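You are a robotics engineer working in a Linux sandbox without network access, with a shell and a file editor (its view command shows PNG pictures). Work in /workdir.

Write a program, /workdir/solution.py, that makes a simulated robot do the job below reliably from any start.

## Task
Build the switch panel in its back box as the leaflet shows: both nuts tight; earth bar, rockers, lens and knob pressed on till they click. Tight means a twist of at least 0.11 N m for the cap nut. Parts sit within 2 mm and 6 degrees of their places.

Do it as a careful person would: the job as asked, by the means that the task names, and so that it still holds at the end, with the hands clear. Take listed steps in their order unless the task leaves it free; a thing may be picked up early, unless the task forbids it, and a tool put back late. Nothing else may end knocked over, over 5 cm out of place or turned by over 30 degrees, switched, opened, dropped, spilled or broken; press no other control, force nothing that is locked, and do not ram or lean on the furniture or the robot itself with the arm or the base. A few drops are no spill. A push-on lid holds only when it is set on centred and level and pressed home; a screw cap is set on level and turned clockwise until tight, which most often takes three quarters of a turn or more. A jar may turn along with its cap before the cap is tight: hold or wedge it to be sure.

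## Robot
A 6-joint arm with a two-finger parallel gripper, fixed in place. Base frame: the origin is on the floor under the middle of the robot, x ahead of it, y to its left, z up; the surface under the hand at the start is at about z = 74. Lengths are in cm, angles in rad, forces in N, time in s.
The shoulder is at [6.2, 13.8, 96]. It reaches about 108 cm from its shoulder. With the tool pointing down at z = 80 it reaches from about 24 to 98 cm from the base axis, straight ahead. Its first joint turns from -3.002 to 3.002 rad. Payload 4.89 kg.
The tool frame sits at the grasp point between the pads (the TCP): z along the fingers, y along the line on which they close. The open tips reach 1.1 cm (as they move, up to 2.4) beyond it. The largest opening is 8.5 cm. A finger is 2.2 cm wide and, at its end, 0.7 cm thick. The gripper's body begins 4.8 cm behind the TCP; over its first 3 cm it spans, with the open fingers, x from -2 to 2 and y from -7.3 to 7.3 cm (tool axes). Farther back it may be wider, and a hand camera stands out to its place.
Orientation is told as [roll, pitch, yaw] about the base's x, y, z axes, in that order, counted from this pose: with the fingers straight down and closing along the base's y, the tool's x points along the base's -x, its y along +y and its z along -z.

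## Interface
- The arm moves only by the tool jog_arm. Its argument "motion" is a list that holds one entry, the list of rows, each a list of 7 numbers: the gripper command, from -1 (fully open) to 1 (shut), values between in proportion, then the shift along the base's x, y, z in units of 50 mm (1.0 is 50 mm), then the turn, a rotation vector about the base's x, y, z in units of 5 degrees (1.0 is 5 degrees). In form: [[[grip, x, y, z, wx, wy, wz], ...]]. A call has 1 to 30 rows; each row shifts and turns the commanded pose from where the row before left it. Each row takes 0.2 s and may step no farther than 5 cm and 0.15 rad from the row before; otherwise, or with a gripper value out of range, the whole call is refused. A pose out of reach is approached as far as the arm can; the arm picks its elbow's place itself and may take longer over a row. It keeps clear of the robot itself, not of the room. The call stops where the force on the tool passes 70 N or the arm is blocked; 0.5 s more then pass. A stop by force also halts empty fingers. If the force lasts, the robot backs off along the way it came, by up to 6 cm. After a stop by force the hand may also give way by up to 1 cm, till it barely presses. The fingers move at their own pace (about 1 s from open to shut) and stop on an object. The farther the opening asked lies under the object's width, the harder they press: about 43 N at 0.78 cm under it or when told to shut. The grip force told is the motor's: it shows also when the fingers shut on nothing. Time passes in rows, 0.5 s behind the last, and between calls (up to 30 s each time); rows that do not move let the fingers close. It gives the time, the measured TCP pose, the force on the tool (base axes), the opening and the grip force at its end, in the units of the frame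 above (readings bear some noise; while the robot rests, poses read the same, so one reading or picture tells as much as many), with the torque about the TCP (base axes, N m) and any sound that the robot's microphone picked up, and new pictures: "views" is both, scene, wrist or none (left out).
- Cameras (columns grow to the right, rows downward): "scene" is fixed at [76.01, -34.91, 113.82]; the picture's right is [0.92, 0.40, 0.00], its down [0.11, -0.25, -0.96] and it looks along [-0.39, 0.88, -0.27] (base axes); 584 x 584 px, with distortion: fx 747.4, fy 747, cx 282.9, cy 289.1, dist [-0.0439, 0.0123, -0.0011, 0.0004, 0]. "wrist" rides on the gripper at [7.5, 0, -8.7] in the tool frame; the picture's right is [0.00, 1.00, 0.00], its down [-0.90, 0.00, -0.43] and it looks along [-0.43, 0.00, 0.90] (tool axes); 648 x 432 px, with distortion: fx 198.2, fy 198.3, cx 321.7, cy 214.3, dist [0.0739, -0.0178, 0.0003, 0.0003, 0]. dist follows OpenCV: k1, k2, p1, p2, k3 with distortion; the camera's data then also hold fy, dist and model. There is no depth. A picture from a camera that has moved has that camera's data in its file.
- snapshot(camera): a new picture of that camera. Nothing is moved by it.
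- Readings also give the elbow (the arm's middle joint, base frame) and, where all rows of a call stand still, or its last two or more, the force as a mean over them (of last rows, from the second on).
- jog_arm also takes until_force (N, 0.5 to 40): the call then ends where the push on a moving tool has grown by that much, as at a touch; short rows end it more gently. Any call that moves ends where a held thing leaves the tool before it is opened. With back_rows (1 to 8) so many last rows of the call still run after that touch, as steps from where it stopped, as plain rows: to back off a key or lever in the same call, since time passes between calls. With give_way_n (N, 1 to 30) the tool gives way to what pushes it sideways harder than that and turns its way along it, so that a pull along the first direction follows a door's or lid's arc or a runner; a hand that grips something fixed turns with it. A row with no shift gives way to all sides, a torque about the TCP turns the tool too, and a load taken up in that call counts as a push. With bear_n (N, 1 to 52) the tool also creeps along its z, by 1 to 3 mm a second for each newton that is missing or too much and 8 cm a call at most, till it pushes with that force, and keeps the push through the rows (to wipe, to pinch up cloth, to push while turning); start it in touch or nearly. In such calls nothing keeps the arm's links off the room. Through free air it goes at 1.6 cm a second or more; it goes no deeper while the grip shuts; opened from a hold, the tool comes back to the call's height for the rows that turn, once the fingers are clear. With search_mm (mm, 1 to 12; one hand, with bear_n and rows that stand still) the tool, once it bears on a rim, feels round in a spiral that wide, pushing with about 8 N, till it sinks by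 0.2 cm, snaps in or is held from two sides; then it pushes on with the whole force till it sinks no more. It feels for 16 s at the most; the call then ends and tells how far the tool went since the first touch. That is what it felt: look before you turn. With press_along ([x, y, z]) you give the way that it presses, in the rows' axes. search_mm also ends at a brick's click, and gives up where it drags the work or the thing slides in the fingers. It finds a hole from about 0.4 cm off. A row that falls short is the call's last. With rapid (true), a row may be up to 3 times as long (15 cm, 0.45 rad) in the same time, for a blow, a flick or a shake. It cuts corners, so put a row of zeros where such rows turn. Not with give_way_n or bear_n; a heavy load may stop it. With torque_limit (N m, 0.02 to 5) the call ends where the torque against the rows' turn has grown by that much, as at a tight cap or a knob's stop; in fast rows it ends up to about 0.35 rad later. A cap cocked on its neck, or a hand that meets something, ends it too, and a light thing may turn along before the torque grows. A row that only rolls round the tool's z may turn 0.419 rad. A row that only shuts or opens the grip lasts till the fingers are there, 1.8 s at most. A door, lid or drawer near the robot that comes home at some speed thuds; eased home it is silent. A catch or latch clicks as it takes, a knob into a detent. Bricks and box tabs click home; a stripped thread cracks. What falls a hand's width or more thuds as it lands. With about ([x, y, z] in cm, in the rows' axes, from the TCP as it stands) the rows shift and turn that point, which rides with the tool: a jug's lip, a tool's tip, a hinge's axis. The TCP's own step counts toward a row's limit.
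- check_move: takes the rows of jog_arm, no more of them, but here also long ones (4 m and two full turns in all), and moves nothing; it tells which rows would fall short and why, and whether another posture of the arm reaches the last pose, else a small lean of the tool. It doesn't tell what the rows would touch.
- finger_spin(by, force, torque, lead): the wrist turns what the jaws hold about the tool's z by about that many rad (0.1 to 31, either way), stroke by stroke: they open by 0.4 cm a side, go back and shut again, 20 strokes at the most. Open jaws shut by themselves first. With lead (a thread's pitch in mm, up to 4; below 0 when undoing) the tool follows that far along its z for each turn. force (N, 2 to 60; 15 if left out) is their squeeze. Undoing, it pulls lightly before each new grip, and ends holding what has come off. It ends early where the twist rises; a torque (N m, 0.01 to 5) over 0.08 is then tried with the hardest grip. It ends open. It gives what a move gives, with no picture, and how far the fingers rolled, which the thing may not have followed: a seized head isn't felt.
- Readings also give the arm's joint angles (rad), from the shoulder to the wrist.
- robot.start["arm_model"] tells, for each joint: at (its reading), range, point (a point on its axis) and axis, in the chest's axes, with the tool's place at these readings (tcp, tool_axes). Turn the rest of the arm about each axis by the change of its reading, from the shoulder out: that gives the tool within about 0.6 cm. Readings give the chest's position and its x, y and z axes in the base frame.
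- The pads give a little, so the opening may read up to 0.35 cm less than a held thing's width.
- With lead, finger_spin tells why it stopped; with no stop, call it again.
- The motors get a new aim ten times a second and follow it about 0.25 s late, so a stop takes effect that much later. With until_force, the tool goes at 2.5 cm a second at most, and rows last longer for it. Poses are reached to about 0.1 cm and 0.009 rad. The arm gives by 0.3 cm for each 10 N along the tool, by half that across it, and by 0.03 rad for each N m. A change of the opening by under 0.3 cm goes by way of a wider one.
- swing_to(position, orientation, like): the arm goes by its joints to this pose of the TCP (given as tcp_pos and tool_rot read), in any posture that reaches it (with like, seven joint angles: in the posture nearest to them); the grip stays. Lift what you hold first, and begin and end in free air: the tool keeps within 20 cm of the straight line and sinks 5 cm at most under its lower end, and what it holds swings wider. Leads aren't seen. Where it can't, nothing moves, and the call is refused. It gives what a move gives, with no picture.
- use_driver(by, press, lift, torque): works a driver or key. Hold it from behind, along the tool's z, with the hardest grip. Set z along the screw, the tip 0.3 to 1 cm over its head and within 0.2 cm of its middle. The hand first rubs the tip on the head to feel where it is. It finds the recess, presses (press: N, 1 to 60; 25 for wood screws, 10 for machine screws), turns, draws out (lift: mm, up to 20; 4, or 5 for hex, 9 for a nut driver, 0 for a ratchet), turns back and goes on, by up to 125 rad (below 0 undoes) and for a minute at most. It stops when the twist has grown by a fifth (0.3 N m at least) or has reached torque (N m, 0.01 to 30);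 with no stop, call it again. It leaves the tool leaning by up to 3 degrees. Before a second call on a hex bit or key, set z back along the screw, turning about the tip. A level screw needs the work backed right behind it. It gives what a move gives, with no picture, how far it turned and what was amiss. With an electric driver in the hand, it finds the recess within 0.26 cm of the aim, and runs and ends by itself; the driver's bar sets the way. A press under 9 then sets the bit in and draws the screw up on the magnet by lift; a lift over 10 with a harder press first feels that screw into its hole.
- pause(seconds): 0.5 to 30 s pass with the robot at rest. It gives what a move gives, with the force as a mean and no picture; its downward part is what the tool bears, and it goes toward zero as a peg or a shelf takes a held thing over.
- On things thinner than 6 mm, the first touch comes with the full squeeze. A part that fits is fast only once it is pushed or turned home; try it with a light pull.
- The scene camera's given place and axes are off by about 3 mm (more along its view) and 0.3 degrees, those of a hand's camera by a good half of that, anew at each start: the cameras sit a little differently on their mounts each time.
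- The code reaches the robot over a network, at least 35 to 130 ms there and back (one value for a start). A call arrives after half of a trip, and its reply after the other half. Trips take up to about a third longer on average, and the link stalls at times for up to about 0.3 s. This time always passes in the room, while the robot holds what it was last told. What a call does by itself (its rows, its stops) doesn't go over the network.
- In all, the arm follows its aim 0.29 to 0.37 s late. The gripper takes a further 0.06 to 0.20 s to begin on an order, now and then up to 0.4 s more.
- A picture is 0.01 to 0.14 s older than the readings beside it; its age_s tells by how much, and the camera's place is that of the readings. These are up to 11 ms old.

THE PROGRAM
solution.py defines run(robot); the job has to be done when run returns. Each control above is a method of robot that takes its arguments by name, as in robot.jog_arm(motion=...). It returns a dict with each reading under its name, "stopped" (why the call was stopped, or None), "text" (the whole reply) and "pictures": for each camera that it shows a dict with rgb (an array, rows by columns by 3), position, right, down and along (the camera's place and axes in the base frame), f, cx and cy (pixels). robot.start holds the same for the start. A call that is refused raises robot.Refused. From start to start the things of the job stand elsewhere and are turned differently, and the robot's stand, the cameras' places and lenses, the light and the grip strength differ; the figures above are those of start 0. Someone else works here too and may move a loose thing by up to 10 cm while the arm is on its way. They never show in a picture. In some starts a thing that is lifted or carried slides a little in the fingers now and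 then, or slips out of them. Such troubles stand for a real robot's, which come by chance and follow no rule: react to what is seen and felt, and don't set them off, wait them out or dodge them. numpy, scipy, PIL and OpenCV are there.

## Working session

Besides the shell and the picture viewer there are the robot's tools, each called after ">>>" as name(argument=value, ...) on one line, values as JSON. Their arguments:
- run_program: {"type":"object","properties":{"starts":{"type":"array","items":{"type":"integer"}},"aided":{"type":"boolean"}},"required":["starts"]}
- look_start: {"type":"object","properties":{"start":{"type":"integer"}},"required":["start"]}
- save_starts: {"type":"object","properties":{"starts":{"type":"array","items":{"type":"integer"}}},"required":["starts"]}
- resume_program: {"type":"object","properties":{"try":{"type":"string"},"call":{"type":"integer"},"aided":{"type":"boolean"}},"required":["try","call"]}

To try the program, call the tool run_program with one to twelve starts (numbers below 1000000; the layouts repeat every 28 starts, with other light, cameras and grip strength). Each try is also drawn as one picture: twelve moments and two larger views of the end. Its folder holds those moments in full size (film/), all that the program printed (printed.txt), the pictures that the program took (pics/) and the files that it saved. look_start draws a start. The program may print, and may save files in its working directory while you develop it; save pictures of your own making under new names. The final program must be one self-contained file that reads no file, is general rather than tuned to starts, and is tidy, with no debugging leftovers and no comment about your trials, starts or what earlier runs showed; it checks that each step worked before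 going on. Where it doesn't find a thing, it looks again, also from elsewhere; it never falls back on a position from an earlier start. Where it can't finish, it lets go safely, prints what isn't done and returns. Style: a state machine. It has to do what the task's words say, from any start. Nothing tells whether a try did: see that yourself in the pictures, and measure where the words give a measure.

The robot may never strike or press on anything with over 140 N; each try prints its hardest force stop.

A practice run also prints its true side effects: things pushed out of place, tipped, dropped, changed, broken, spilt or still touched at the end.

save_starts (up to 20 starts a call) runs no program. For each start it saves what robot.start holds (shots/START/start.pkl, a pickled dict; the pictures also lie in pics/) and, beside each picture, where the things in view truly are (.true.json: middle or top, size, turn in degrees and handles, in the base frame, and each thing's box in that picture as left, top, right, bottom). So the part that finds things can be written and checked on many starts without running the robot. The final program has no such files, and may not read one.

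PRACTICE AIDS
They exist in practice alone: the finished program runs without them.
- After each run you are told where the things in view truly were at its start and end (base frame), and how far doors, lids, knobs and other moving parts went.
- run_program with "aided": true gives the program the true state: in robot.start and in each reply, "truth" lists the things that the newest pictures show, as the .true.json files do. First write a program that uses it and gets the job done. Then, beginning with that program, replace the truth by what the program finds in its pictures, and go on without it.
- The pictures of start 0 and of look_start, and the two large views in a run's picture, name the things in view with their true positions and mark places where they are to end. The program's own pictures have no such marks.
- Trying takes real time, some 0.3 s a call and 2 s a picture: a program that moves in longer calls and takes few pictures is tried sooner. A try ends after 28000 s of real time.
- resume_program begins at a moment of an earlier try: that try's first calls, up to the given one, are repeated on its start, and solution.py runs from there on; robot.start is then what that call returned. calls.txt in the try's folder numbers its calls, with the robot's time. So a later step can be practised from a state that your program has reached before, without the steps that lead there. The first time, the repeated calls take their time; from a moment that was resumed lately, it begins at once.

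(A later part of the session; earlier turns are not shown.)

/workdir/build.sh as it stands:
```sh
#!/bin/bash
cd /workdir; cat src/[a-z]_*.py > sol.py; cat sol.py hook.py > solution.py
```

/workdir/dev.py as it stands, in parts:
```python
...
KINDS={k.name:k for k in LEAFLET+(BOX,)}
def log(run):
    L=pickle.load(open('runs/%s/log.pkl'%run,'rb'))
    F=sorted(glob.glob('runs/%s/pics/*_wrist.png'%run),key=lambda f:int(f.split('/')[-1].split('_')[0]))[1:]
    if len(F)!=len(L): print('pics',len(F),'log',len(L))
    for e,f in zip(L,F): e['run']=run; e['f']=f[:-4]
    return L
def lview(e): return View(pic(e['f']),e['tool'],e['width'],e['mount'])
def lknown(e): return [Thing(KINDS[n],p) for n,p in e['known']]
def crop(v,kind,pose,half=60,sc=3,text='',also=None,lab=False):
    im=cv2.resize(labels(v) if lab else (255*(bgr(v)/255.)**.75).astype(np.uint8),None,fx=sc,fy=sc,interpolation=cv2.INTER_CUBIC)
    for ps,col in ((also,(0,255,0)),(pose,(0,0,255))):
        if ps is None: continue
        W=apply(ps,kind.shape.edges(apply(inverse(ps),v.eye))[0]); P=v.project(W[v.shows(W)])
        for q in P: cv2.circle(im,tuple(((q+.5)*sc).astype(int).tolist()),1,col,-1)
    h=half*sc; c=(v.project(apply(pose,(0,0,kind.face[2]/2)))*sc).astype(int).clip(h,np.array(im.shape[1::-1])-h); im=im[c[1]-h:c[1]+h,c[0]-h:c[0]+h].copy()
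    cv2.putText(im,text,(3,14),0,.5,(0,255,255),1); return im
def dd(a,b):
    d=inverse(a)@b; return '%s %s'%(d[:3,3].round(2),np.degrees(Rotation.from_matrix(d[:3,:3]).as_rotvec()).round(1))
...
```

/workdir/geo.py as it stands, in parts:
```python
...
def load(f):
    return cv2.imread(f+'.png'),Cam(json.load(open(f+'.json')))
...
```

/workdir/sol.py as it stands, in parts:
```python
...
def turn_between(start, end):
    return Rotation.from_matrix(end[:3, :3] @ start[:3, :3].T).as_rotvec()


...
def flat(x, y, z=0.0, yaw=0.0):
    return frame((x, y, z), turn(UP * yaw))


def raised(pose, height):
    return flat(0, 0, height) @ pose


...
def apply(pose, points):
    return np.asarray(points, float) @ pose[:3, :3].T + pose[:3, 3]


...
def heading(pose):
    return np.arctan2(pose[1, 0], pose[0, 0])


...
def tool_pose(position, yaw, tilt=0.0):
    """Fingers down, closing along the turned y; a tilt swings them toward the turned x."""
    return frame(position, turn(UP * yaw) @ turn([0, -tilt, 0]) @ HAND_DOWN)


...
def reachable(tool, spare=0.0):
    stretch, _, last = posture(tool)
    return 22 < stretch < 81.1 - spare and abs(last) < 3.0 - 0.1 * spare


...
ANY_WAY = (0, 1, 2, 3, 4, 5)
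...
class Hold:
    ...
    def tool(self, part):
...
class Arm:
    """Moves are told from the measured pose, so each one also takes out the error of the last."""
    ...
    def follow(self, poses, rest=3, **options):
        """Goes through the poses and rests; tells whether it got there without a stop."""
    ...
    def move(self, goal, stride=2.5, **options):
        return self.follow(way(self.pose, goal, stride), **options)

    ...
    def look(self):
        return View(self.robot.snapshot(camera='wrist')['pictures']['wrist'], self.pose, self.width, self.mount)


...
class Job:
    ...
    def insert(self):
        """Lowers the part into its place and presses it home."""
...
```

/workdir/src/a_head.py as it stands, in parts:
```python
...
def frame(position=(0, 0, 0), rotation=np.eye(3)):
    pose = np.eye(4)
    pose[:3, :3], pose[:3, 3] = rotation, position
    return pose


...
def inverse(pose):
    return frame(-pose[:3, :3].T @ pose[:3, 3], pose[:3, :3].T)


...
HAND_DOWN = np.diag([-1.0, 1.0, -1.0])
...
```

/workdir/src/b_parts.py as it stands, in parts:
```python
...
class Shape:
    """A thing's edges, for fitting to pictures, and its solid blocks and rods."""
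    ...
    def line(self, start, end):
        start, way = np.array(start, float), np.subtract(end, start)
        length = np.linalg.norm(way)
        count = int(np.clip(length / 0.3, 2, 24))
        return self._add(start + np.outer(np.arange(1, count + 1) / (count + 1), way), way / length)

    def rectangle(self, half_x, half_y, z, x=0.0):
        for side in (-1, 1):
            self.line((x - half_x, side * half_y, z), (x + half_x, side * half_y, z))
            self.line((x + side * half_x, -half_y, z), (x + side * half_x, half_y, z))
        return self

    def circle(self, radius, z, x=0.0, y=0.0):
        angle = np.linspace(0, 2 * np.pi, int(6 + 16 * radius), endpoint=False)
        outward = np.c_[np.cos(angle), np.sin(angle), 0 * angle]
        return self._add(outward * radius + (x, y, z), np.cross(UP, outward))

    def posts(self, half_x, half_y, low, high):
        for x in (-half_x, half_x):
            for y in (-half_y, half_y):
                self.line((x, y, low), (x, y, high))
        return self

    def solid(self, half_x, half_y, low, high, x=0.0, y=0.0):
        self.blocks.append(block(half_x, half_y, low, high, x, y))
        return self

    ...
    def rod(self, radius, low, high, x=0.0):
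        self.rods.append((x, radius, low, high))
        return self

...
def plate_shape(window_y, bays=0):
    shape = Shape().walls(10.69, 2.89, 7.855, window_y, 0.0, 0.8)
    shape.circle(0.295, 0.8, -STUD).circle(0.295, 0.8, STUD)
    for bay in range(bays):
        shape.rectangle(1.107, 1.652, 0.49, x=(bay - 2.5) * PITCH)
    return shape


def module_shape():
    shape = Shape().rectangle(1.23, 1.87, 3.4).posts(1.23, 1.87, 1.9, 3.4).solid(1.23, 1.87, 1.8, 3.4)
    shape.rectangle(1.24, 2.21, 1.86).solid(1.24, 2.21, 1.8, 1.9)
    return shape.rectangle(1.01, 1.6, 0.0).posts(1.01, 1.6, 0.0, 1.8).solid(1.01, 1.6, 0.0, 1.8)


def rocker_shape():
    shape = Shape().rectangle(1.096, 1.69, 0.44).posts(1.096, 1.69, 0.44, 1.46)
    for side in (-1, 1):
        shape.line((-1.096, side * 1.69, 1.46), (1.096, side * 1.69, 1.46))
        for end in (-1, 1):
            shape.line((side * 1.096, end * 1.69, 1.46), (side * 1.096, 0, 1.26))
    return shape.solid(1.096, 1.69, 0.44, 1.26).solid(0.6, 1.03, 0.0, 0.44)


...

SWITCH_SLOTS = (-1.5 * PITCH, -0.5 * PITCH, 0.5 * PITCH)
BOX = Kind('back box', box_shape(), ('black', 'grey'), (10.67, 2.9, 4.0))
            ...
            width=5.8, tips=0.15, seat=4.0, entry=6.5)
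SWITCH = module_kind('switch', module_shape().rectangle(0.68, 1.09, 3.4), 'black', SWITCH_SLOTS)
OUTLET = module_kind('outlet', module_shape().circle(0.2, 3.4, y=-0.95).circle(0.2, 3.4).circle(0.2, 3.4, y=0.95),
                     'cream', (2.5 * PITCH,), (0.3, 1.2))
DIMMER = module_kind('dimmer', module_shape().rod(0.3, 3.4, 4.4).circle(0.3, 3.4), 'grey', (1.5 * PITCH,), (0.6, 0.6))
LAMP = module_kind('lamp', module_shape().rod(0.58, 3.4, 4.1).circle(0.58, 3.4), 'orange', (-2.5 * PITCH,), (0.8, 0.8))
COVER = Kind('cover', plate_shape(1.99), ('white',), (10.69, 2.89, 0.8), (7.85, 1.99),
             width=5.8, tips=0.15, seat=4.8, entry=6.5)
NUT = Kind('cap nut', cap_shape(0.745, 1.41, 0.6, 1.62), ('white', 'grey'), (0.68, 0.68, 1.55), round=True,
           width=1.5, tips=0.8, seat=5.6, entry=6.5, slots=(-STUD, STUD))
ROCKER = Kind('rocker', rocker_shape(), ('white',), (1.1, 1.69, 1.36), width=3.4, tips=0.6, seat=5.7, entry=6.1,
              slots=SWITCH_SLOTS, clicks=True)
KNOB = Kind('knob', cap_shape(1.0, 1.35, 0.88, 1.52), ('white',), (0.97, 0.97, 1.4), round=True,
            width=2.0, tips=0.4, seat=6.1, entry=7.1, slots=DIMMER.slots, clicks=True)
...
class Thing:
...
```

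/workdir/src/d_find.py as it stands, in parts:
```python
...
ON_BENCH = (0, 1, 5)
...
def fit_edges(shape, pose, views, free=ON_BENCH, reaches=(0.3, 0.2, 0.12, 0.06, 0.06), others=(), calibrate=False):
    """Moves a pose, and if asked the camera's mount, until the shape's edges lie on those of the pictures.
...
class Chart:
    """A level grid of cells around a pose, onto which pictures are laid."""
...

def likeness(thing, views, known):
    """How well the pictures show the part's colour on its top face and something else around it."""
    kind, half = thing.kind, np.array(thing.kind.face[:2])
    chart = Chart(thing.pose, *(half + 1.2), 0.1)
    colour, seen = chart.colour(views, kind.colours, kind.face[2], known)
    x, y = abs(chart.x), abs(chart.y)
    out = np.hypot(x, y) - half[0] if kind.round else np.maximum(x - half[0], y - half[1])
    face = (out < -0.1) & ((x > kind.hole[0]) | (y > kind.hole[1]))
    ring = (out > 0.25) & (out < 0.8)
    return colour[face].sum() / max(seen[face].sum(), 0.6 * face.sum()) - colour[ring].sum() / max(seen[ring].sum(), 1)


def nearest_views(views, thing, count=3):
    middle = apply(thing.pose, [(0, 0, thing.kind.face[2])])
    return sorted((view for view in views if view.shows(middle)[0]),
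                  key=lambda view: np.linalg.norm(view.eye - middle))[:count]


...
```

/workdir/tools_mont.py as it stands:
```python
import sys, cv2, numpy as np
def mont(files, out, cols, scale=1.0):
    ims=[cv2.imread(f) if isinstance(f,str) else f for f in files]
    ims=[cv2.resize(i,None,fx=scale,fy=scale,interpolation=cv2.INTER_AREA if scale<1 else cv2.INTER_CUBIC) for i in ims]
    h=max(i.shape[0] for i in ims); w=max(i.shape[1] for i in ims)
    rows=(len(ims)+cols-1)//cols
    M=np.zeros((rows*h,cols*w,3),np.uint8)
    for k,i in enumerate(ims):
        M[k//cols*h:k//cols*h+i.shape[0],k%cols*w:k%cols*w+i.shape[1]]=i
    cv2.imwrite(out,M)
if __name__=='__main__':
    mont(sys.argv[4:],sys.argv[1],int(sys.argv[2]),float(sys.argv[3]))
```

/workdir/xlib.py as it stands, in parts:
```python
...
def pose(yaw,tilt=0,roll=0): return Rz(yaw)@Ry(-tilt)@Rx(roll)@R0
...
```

```bash
cd /workdir; python3 - <<'EOF'
import re
p='src/b_parts.py'; s=open(p).read()
old=s[s.index("def module_shape():"):s.index("def rocker_shape():")]
new='''def module_shape():
    shape = Shape().rectangle(1.24, 1.887, 3.34).posts(1.24, 1.89, 2.1, 3.3).solid(1.24, 1.89, 1.8, 3.34)
    shape.rectangle(1.26, 2.22, 1.9).solid(1.26, 2.22, 1.9, 2.02)
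    for y in (-2.21, 2.21):
        shape.line((-1.25, y, 2.02), (1.25, y, 2.02))
    shape.rectangle(0.954, 1.477, 0.08).solid(0.954, 1.477, 0.0, 1.8)
    return shape.posts(1.04, 1.59, 0.2, 1.8).solid(1.04, 1.59, 0.25, 1.8)


'''
s=s.replace(old,new)
s=s.replace("module_shape().rectangle(0.68, 1.09, 3.4)","module_shape().rectangle(0.663, 1.083, 3.4)")
s=s.replace("module_shape().rod(0.3, 3.4, 4.4).circle(0.3, 3.4)","module_shape().rod(0.3, 3.4, 4.4)")
s=s.replace("module_shape().rod(0.58, 3.4, 4.1).circle(0.58, 3.4)","module_shape().rod(0.58, 3.4, 4.1)")
s=s.replace("plate_shape(1.99), ('white',)","plate_shape(1.99), PALE")
s=s.replace("1.62), ('white', 'grey')","1.62), PALE")
s=s.replace("rocker_shape(), ('white',)","rocker_shape(), PALE")
s=s.replace("1.52), ('white',)","1.52), PALE")
s=s.replace("SWITCH_SLOTS = (","PALE = ('white', 'grey')        # white looks grey in the hand's shadow\nSWITCH_SLOTS = (")
open(p,'w').write(s)
p='src/d_find.py'; s=open(p).read()
old=s[s.index("def likeness("):s.index("def nearest_views(")]
new='''def likeness(thing, views, known):
    """How well the pictures show the part's colour on its top face and something else around it."""
    kind, half = thing.kind, np.array(thing.kind.face[:2])
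    chart = Chart(thing.pose, *(half + 1.2), 0.1)
    x, y = abs(chart.x), abs(chart.y)
    out = np.hypot(x, y) - half[0] if kind.round else np.maximum(x - half[0], y - half[1])
    face = (out < -0.1) & ((x > kind.hole[0]) | (y > kind.hole[1]))
    ring = (out > 0.25) & (out < 0.9)
    colour, seen = chart.colour(views, kind.colours, kind.face[2], known)
    share = colour[face].sum() / max(seen[face].sum(), 0.3 * face.sum())
    colour, seen = chart.colour(views, kind.colours, kind.face[2], known + [thing])
    return share - colour[ring].sum() / max(seen[ring].sum(), 0.2 * ring.sum())


'''
s=s.replace(old,new)
open(p,'w').write(s)
EOF
./build.sh; cat > tmp/t12.py <<'EOF'
import sys; sys.path.insert(0,'.')
from dev import *
L=log('009_start0'); o=[]; seen=set()
for e in L:
    key=(e['state'],e['part'] and e['part'][0],e['part'] and round(e['part'][1][0,3]))
    if e['state'] in('grasp','approach') and key not in seen:
        seen.add(key)
        v=lview(e); k=KINDS[e['part'][0]]; p=e['part'][1]; K=lknown(e)
        q,sup=fit_edges(k.shape,p,[v],(0,1) if k.round else ON_BENCH,others=K); like=likeness(Thing(k,q),[v],K)
        print(e['n'],e['state'],k.name,dd(p,q),'%.2f %.2f'%(sup,like))
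        if e['state']=='grasp': o+=[crop(v,k,q,50,2,'%d'%e['n']),crop(v,k,q,50,2,lab=True)]
mont(o,'tmp/m.png',8,1)
EOF
python3 tmp/t12.py
```

```text
25 approach earth bar [0.04 0.03 0.  ] [0.  0.  0.1] 0.94 0.75
27 grasp earth bar [-0.01 -0.01  0.  ] [0. 0. 0.] 0.91 0.69
51 approach grid [0.01 0.04 0.  ] [ 0.  0. -0.] 0.89 0.98
55 grasp grid [-0.01  0.01  0.  ] [0.  0.  0.1] 0.91 0.98
71 approach switch [0.03 0.02 0.  ] [0.  0.  0.1] 0.84 0.99
75 grasp switch [-0.03  0.01  0.  ] [0.  0.  0.1] 0.77 0.99
100 approach switch [-0.02 -0.02  0.  ] [0.  0.  0.5] 0.89 0.98
103 grasp switch [-0.01  0.    0.  ] [0. 0. 0.] 0.83 0.94
151 approach switch [0.02 0.04 0.  ] [0.  0.  0.1] 0.85 0.98
154 grasp switch [-0.01 -0.04  0.  ] [0.  0.  0.4] 0.80 0.98
180 approach outlet [-0.02 -0.03  0.  ] [0.  0.  0.1] 0.93 0.90
183 grasp outlet [ 0.02 -0.01  0.  ] [0.  0.  0.3] 0.71 0.91
298 approach dimmer [-0.05 -0.09  0.  ] [0.  0.  0.5] 0.77 0.90
302 grasp dimmer [-0.01  0.02  0.  ] [ 0.   0.  -0.3] 0.71 0.73
355 approach lamp [-0.01 -0.05  0.  ] [ 0.   0.  -0.1] 0.88 0.86
357 grasp lamp [-0.04 -0.01  0.  ] [0.  0.  0.1] 0.92 0.85
504 approach cover [-0.03 -0.01  0.  ] [ 0.  0. -0.] 0.92 0.98
506 grasp cover [-0.01  0.    0.  ] [0. 0. 0.] 0.91 0.98
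526 approach cap nut [-0.03 -0.01  0.  ] [0. 0. 0.] 0.84 0.97
528 grasp cap nut [0.   0.03 0.  ] [0. 0. 0.] 0.86 0.98
546 approach cap nut [ 0.03 -0.02  0.  ] [0. 0. 0.] 0.86 0.99
548 grasp cap nut [-0.01  0.01  0.  ] [0. 0. 0.] 0.88 0.99
571 approach rocker [0.01 0.01 0.  ] [ 0.   0.  -0.1] 0.98 0.99
575 grasp rocker [-0.05 -0.01  0.  ] [ 0.  0. -0.] 0.96 0.97
592 approach rocker [ 0.   -0.02  0.  ] [ 0.   0.  -0.9] 0.96 0.97
599 grasp rocker [0. 0. 0.] [ 0.   0.  -0.1] 0.98 0.96
```

View /workdir/tmp/m.png

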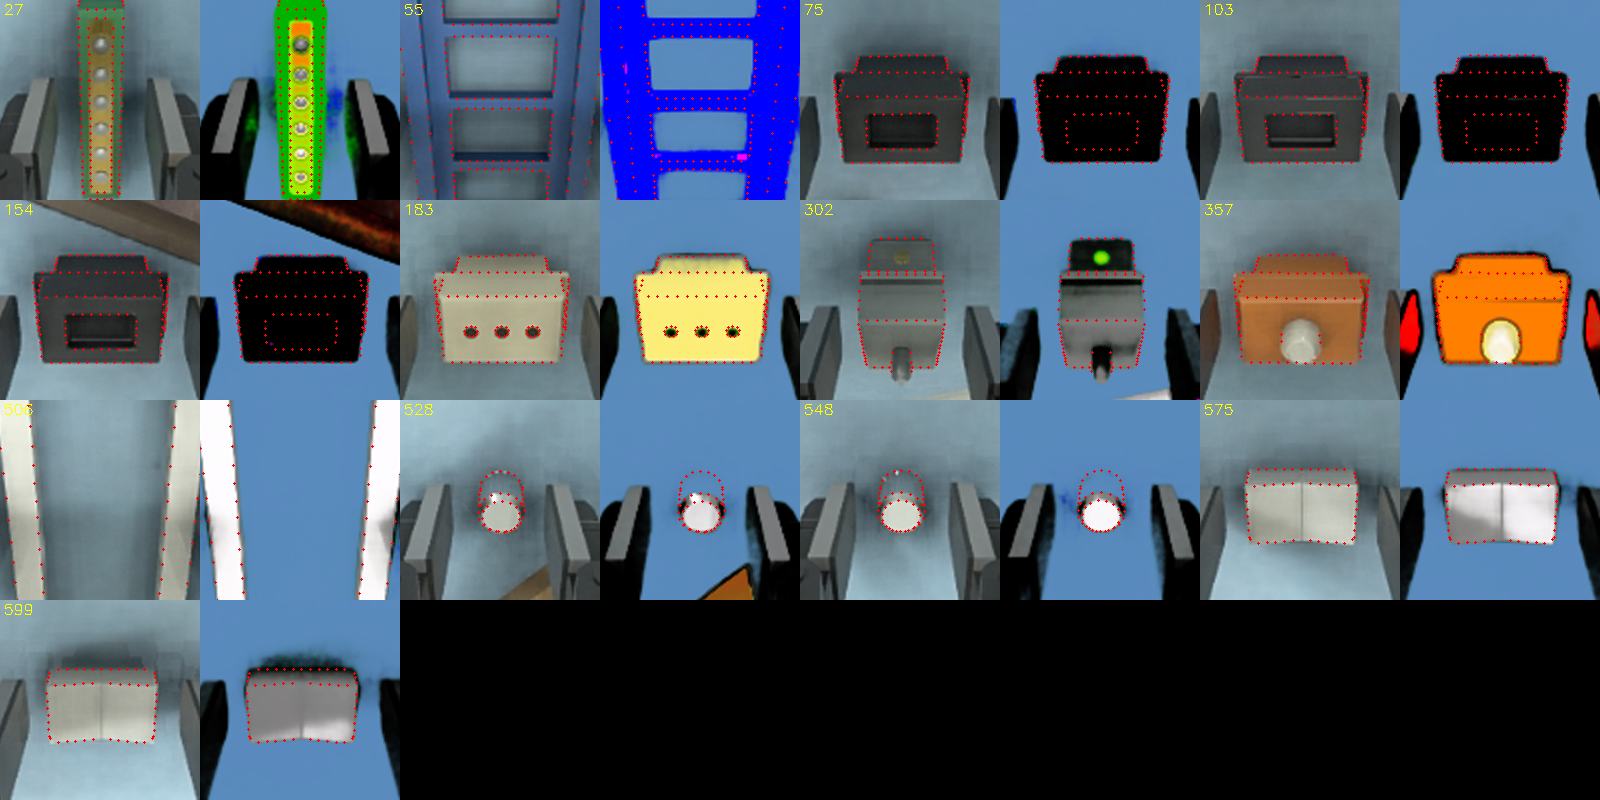

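```bash
cd /workdir; cat > tmp/x2.py <<'EOF'

import pickle
np.set_printoptions(suppress=True, linewidth=200)
def run(robot):
    arm=Arm(robot); L=pickle.load(open('/workdir/runs/009_start0/log.pkl','rb')) if 0 else None
    box=flat(39.3,64.71,74,np.radians(-44.98))
    def err(g): return '%s %s'%((arm.pose[:3,3]-g[:3,3]).round(3),(1000*turn_between(g,arm.pose)).round(1))
    def ob(x,y,z,yaw=0,tilt=0): return tool_pose(apply(box,(x,y,z)),heading(box)+np.pi/2+yaw,tilt)
    arm.move(raised(arm.pose,8))
    for k,(x,yaw) in enumerate(((0,-np.pi/2),(-5,np.pi/2-.0))):
        g=ob(x,0,16,yaw); arm.move(g); print('arrive',err(g))
        arm.follow([],rest=3); print(' rest',err(g))
        for i in range(6):
            arm.move(g,rest=2); print('  corr',err(g))
        for i in range(4):
            g=raised(g,-.5); arm.move(g,.25,rest=2); print('  down',err(g))
        for i in range(3):
            g=raised(g,-.5); arm.move(g,.12,rest=0,until_force=3); print('  feel',err(g))
        for d in (.02,.02,.05,.05,.1,-.02,-.02,-.05,-.05,-.1):
            p=arm.pose; arm.move(flat(d,0)@p,rest=2); print('  x',d,err(p))
    for x,y in ((-21,1.4),(-20,-15.6),(-26.3,-5.8)):
        for yaw in (0,np.pi/2,np.pi*.95,-np.pi/2):
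            g=ob(x,y,9,yaw,.45)
            if reachable(g) and x>-22:
                arm.move(raised(arm.pose,6)); arm.move(raised(g,6)); arm.move(g); arm.look(); print(x,y,yaw)
EOF
cat sol.py tmp/x2.py > solution.py; python3 -c "
import json,glob
for s in range(6):
    T=json.load(open('shots/%d/pics/000_scene.true.json'%s)); T=T if isinstance(T,list) else T['things']
    print([(t['name'][:4],t['yaw']) for t in T if 'module' in t['name'] or 'rock' in t['name'] or 'knob' in t['name']])
print(T[0])"; sed -n 20,24p runs/009_start0/calls.txt
```

```text
[('modu', -48.0), ('lamp', 133.0), ('swit', -123.0), ('swit', -48.0), ('swit', 67.0), ('dimm', -171.0), ('outl', -34.0), ('rock', 76.0), ('rock', -49.0), ('rock', -1.0), ('dimm', 70.0)]
[('modu', -63.0), ('lamp', 73.0), ('swit', -93.0), ('swit', 141.0), ('swit', -96.0), ('dimm', -44.0), ('outl', -38.0), ('rock', 60.0), ('rock', 65.0), ('rock', -77.0), ('dimm', -119.0)]
[('modu', 143.0), ('lamp', 121.0), ('swit', 2.0), ('swit', 51.0), ('swit', 84.0), ('dimm', -40.0), ('outl', -71.0), ('rock', -46.0), ('rock', -147.0), ('rock', -168.0), ('dimm', -84.0)]
[('modu', -57.0), ('lamp', -27.0), ('swit', 147.0), ('swit', -125.0), ('swit', 107.0), ('dimm', -20.0), ('outl', -165.0), ('rock', 24.0), ('rock', -147.0), ('rock', 161.0), ('dimm', 174.0)]
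[('modu', -49.0), ('lamp', -83.0), ('swit', -84.0), ('swit', -144.0), ('swit', 27.0), ('dimm', 2.0), ('outl', 63.0), ('rock', 76.0), ('rock', -162.0), ('rock', 81.0), ('dimm', -129.0)]
[('modu', -45.0), ('lamp', 178.0), ('swit', 37.0), ('swit', -30.0), ('swit', 74.0), ('dimm', -21.0), ('outl', 140.0), ('rock', -19.0), ('rock', 137.0), ('rock', -142.0), ('dimm', 38.0)]
{'name': 'module grid', 'centre': [42.6, 54.4, 74.4], 'size': [21.4, 5.8, 0.8], 'yaw': -45.0, 'tilt': 0, 'foot_top_z': [74.0, 74.8], 'box': [197, 343, 305, 386]}
20 48.4 s jog_arm
21 48.4 s snapshot
22 53.8 s jog_arm
23 53.8 s snapshot
24 89.2 s jog_arm
```

>>> resume_program(try="009_start0", call=22)

```text
start 0: the program ran to its end; ended at 187 s after 80 calls; force stops 0; side effects: none; picture: runs/010_start0/film.png
truly, at the start (base frame, cm): module grid middle [31.2, 56.4, 74.4], turned -48.0 degrees; lamp module middle [21.1, 73.5, 76.1], turned 133.0 degrees; switch module middle [14.1, 67.8, 75.7], turned -123.0 degrees; switch module middle [16.5, 79.2, 75.7], turned -48.0 degrees; switch module middle [26.0, 51.3, 75.7], turned 67.0 degrees; dimmer module middle [30.4, 96.9, 76.2], turned -171.0 degrees; outlet module middle [25.4, 80.5, 75.7], turned -34.0 degrees; cover plate middle [45.8, 72.8, 74.4], turned -42.0 degrees; earth bar middle [66.7, 46.8, 74.7], turned -99.0 degrees; cap nut middle [59.3, 41.1, 74.8], turned 54.0 degrees; cap nut middle [49.1, 51.7, 74.8], turned 91.0 degrees; rocker middle [41.7, 38.5, 74.7], turned 76.0 degrees; rocker middle [55.9, 46.6, 74.7], turned -49.0 degrees; rocker middle [43.8, 45.2, 74.7], turned -1.0 degrees; lamp lens middle [54.6, 56.1, 74.6], turned 163.0 degrees; dimmer knob middle [64.2, 53.3, 74.7], turned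 70.0 degrees
truly, at the end (base frame, cm): module grid middle [31.2, 56.4, 74.4], turned -48.0 degrees; lamp module middle [21.1, 73.5, 76.1], turned 133.0 degrees; switch module middle [14.1, 67.8, 75.7], turned -123.0 degrees; switch module middle [16.5, 79.2, 75.7], turned -48.0 degrees; switch module middle [26.0, 51.3, 75.7], turned 67.0 degrees; dimmer module middle [30.4, 96.9, 76.2], turned -171.0 degrees; outlet module middle [31.8, 81.6, 75.7], turned -34.0 degrees; cover plate middle [45.8, 72.8, 74.4], turned -42.0 degrees; earth bar middle [66.7, 46.8, 74.7], turned -99.0 degrees; cap nut middle [59.3, 41.1, 74.8], turned 54.0 degrees; cap nut middle [49.1, 51.7, 74.8], turned 91.0 degrees; rocker middle [41.7, 38.5, 74.7], turned 76.0 degrees; rocker middle [55.9, 46.6, 74.7], turned -49.0 degrees; rocker middle [43.8, 45.2, 74.7], turned -1.0 degrees; lamp lens middle [54.6, 56.1, 74.6], turned 163.0 degrees; dimmer knob middle [64.2, 53.3, 74.7], turned 70.0 degrees
arrive [ 0.06 -0.1   0.01] [ 3.5  0.7 -1. ]
 rest [ 0.05 -0.1   0.01] [ 3.5  0.7 -1. ]
  corr [0.   0.01 0.02] [ 3.5  0.7 -2. ]
  corr [0.   0.02 0.02] [-4.9 -2.1  0. ]
  corr [0.   0.02 0.03] [-5.7 -2.8 -2. ]
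  corr [ 0.    0.   -0.08] [ 4.2  1.4 -2. ]
  corr [-0.14  0.04  0.04] [3.5 0.7 8. ]
  corr [ 0.12  0.04 -0.08] [ 4.2  1.4 -2. ]
  down [-0.07 -0.03  0.02] [-8.5  5.7 -1. ]
  down [0.   0.02 0.  ] [-4.9 -2.1  0. ]
  down [ 0.02 -0.02  0.09] [4.2 1.4 0. ]
  down [ 0.04  0.01 -0.05] [4.2 1.4 0. ]
  feel [-0.08 -0.04  0.04] [-5.  -2.1 -2. ]
  feel [ 0.06  0.05 -0.1 ] [-4.9 -2.1  0. ]
  feel [-0.01 -0.01  0.01] [ 3.5  0.7 -1. ]
  x 0.02 [ 0.01 -0.01  0.01] [-0.  0. -1.]
  x 0.02 [0. 0. 0.] [0. 0. 0.]
  x 0.05 [ 0.09  0.05 -0.02] [0. 0. 0.]
  x 0.05 [ 0.04 -0.09  0.02] [0. 0. 0.]
  x 0.1 [ 0.1   0.05 -0.02] [0. 0. 0.]
  x -0.02 [0.   0.   0.01] [0. 0. 0.]
  x -0.02 [0. 0. 0.] [0. 0. 0.]
  x -0.05 [0. 0. 0.] [0. 0. 0.]
  x -0.05 [-0.15  0.05  0.  ] [0. 0. 0.]
  x -0.1 [-0.09 -0.05  0.  ] [0. 0. 0.]
arrive [ 0.067 -0.114 -0.03 ] [-4.2  1.4  1.5]
 rest [ 0.077 -0.114 -0.02 ] [-4.2  1.4  1.5]
  corr [ 0.047 -0.034 -0.03 ] [-4.2  1.4  1.5]
  corr [-0.003  0.056 -0.02 ] [ 8.5 -4.2  1.4]
  corr [-0.063 -0.064 -0.02 ] [-4.2  1.4  1.5]
  corr [-0.023  0.046  0.06 ] [-4.2  1.4  1.5]
  corr [ 0.037 -0.044 -0.02 ] [ 5.   4.9 -6.5]
  corr [-0.013  0.046 -0.03 ] [ 0.7 -6.4  1.5]
  down [ 0.047 -0.054  0.09 ] [-4.2  1.4  1.5]
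  down [-0.103  0.006 -0.05 ] [4.9 5.  1.5]
  down [-0.073  0.126  0.05 ] [ 1.4 -5.7  1.5]
  down [ 0.127 -0.044 -0.01 ] [-4.2  1.4  1.5]
  feel [-0.043  0.036 -0.05 ] [-4.2  1.4 -7.5]
  feel [-0.013 -0.084  0.08 ] [ 6.4 -0.7 -0.6]
  feel [-0.053  0.016 -0.09 ] [ 6.4 -0.7 -0.6]
  x 0.02 [ 0.   -0.01  0.02] [0. 0. 0.]
  x 0.02 [ 0.08  0.08 -0.02] [0. 0. 0.]
  x 0.05 [0.   0.   0.01] [0. 0. 0.]
  x 0.05 [0.09 0.02 0.  ] [0. 0. 0.]
  x 0.1 [ 0.12 -0.04  0.01] [0. 0. 0.]
  x -0.02 [0. 0. 0.] [0. 0. 0.]
  x -0.02 [0. 0. 0.] [0. 0. 0.]
  x -0.05 [-0.08 -0.07  0.01] [0. 0. 0.]
  x -0.05 [-0.07  0.1  -0.02] [0. 0. 0.]
  x -0.1 [-0.08 -0.04  0.01] [0. 0. 0.]
-21 1.4 0
-21 1.4 1.5707963267948966
-21 1.4 -1.5707963267948966
-20 -15.6 0
-20 -15.6 1.5707963267948966
-20 -15.6 2.9845130209103035
-20 -15.6 -1.5707963267948966
```

```bash
cd /workdir; ls runs/010_start0/pics; python3 - <<'EOF'
import sys; sys.path.insert(0,'.')
from dev import *
o=[]
for f in sorted(glob.glob('runs/010_start0/pics/*_wrist.png'))[1:]:
    im=cv2.imread(f); o.append((255*(im[60:330,150:500]/255.)**.7).astype(np.uint8))
mont(o,'tmp/m.png',4,1.4)
EOF
```

```text
098_wrist.json
098_wrist.png
103_wrist.json
103_wrist.png
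108_wrist.json
108_wrist.png
113_wrist.json
113_wrist.png
117_wrist.json
117_wrist.png
122_wrist.json
122_wrist.png
128_wrist.json
128_wrist.png
```

View /workdir/tmp/m.png

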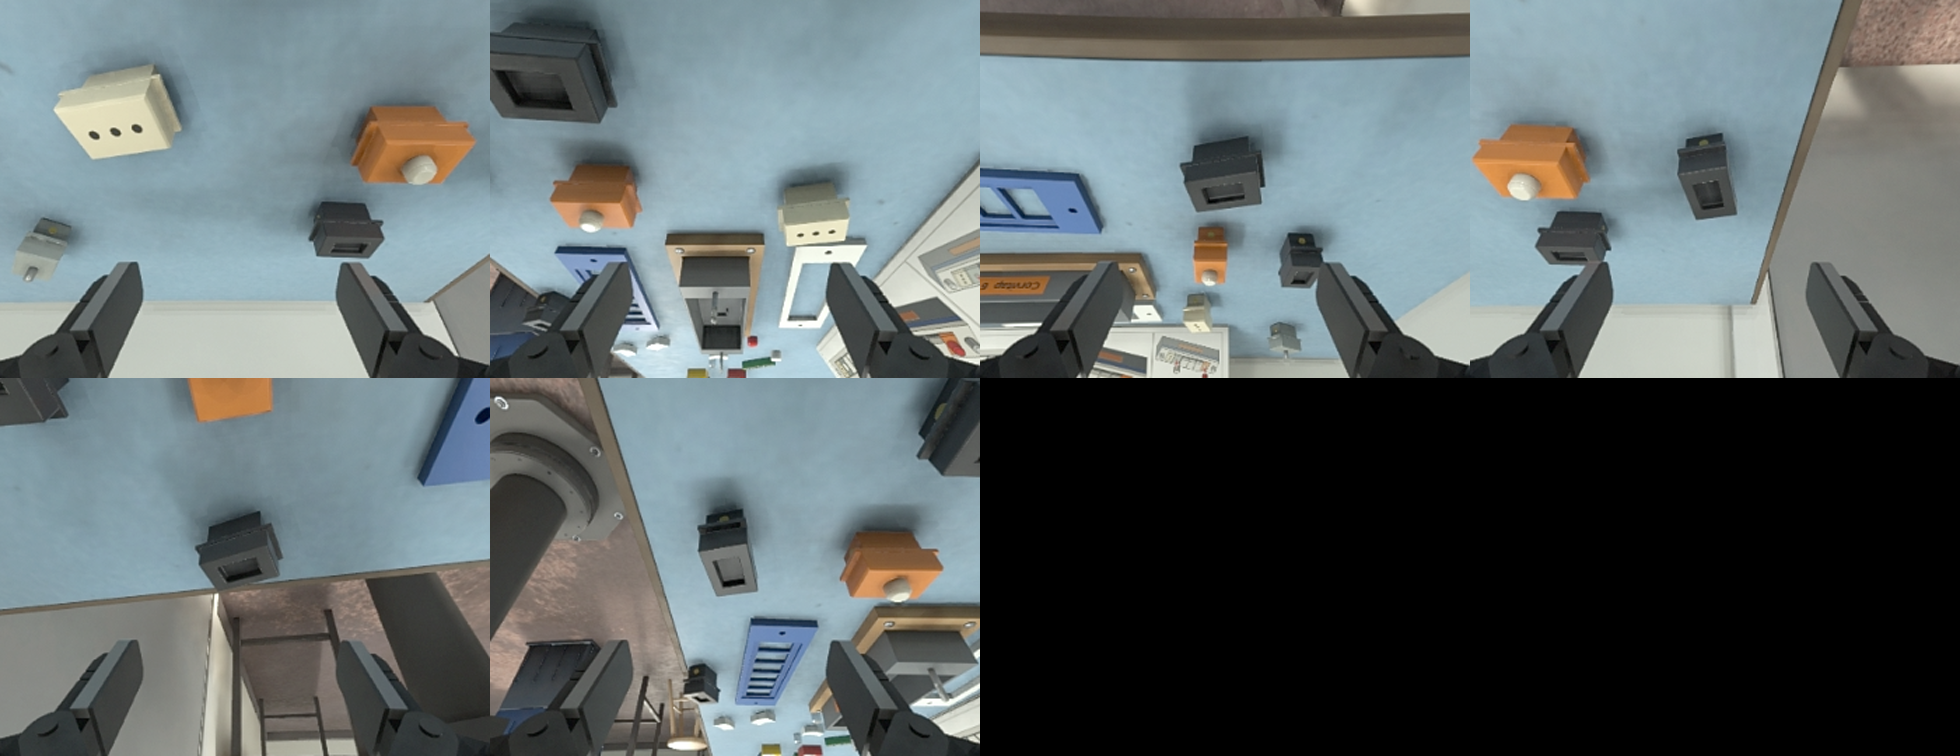

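```bash
cd /workdir; cat > tmp/t13.py <<'EOF'
import sys; sys.path.insert(0,'.')
from dev import *
L=log(sys.argv[1]); o=[]; last=None
for e in L:
    if e['state']=='grasp': last=e
    if e['state'] in('carry',):
        v=lview(e); k=KINDS[e['part'][0]]; p=v.tool@e['held']
        if k.round: p=frame(p[:3,3],v.tool[:3,:3]@HAND_DOWN)
        q,sup=fit_edges(k.shape,p,[v],(0,2,4)); q2,_=fit_edges(k.shape,p,[v],(0,2)); q3,_=fit_edges(k.shape,p,[v],(0,))
        g=lview(last); pg=frame(fit_edges(k.shape,last['part'][1],[g],(0,1) if k.round else ON_BENCH)[0][:3,3],p[:3,:3]*0+ (g.tool@inverse(v.tool)@p)[:3,:3]); r,_=fit_edges(k.shape,pg,[g],ANY_WAY)
        print(e['n'],k.name,dd(p,q),'%.2f'%sup,dd(p,q2)[:20],dd(p,q3)[:20],'| at grasp',dd(pg,r))
        o+=[crop(v,k,q,50,3,'%d'%e['n'])]
mont(o,'tmp/m.png',6,1)
EOF
python3 tmp/t13.py 009_start0
```

```text
30 earth bar [-0.12 -0.    0.18] [ 0.   1.2 -0. ] 0.94 [-0.01 -0.    0.04]  [ 0.02  0.   -0.  ]  | at grasp [-0.15  0.    0.19] [-0.1  1.1 -0.1]
58 grid [-0.01 -0.    0.01] [-0.  -0.2 -0. ] 0.69 [-0.01 -0.    0.01]  [-0.01  0.   -0.  ]  | at grasp [-0.    0.    0.01] [-0.1 -0.  -0.1]
83 switch [-0.21  0.    0.05] [ 0.   0.5 -0. ] 0.63 [-0.14  0.   -0.01]  [-0.15  0.   -0.  ]  | at grasp [-0.01  0.01  0.01] [0.2 0.3 0.6]
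116 switch [-0.02 -0.   -0.22] [ 0.  -1.3 -0. ] 0.68 [ 0.16 -0.    0.18]  [ 0.05 -0.    0.  ]  | at grasp [0.03 0.02 0.01] [ 1.1 -0.6 -0.8]
163 switch [-0.13  0.    0.01] [-0.   0.8  0. ] 0.74 [-0.2  0.   0.2] [0. [-0.08  0.   -0.  ]  | at grasp [-0.05  0.    0.03] [-0.   0.5  0.1]
286 outlet [0.06 0.   0.06] [-0.   0.2  0. ] 0.78 [ 0.06 -0.    0.05]  [ 0.03 -0.   -0.  ]  | at grasp [ 0.02 -0.01 -0.07] [-0.5 -1.7  0.4]
315 dimmer [-0.07  0.   -0.1 ] [-0.   3.4  0. ] 0.64 [-0.14  0.    0.09]  [-0.08  0.    0.  ]  | at grasp [ 0.01 -0.01  0.02] [-0.3 -0.5 -1.6]
493 lamp [-0.05 -0.   -0.3 ] [-0.  -3.9 -0. ] 0.64 [ 0.04  0.   -0.04]  [0.07 0.   0.  ] [0. | at grasp [-0.03  0.01 -0.01] [ 0.4  0.5 -0.4]
509 cover [ 0.02 -0.   -0.02] [-0.  -0.9 -0. ] 0.69 [0.03 0.   0.08] [0. [0.05 0.   0.  ] [0. | at grasp [-0.   -0.   -0.04] [-0.1 -0.3 -0.1]
531 cap nut [ 0.14  0.   -0.17] [-0.  -1.9 -0. ] 0.62 [-0.14  0.    0.14]  [-0.04  0.    0.  ]  | at grasp [ 0.16 -0.02 -0.11] [-1.  -2.8  0. ]
551 cap nut [ 0.13 -0.   -0.15] [-0.  -1.3  0. ] 0.84 [ 0.09  0.   -0.12]  [-0.01  0.    0.  ]  | at grasp [ 0.04  0.01 -0.03] [ 0.5 -0.9  0. ]
578 rocker [-0.05  0.   -0.  ] [ 0.  -1.5  0. ] 1.00 [-0.12  0.    0.06]  [-0.08 -0.    0.  ]  | at grasp [-0.03  0.01  0.05] [ 0.4 -0.3  0.4]
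```

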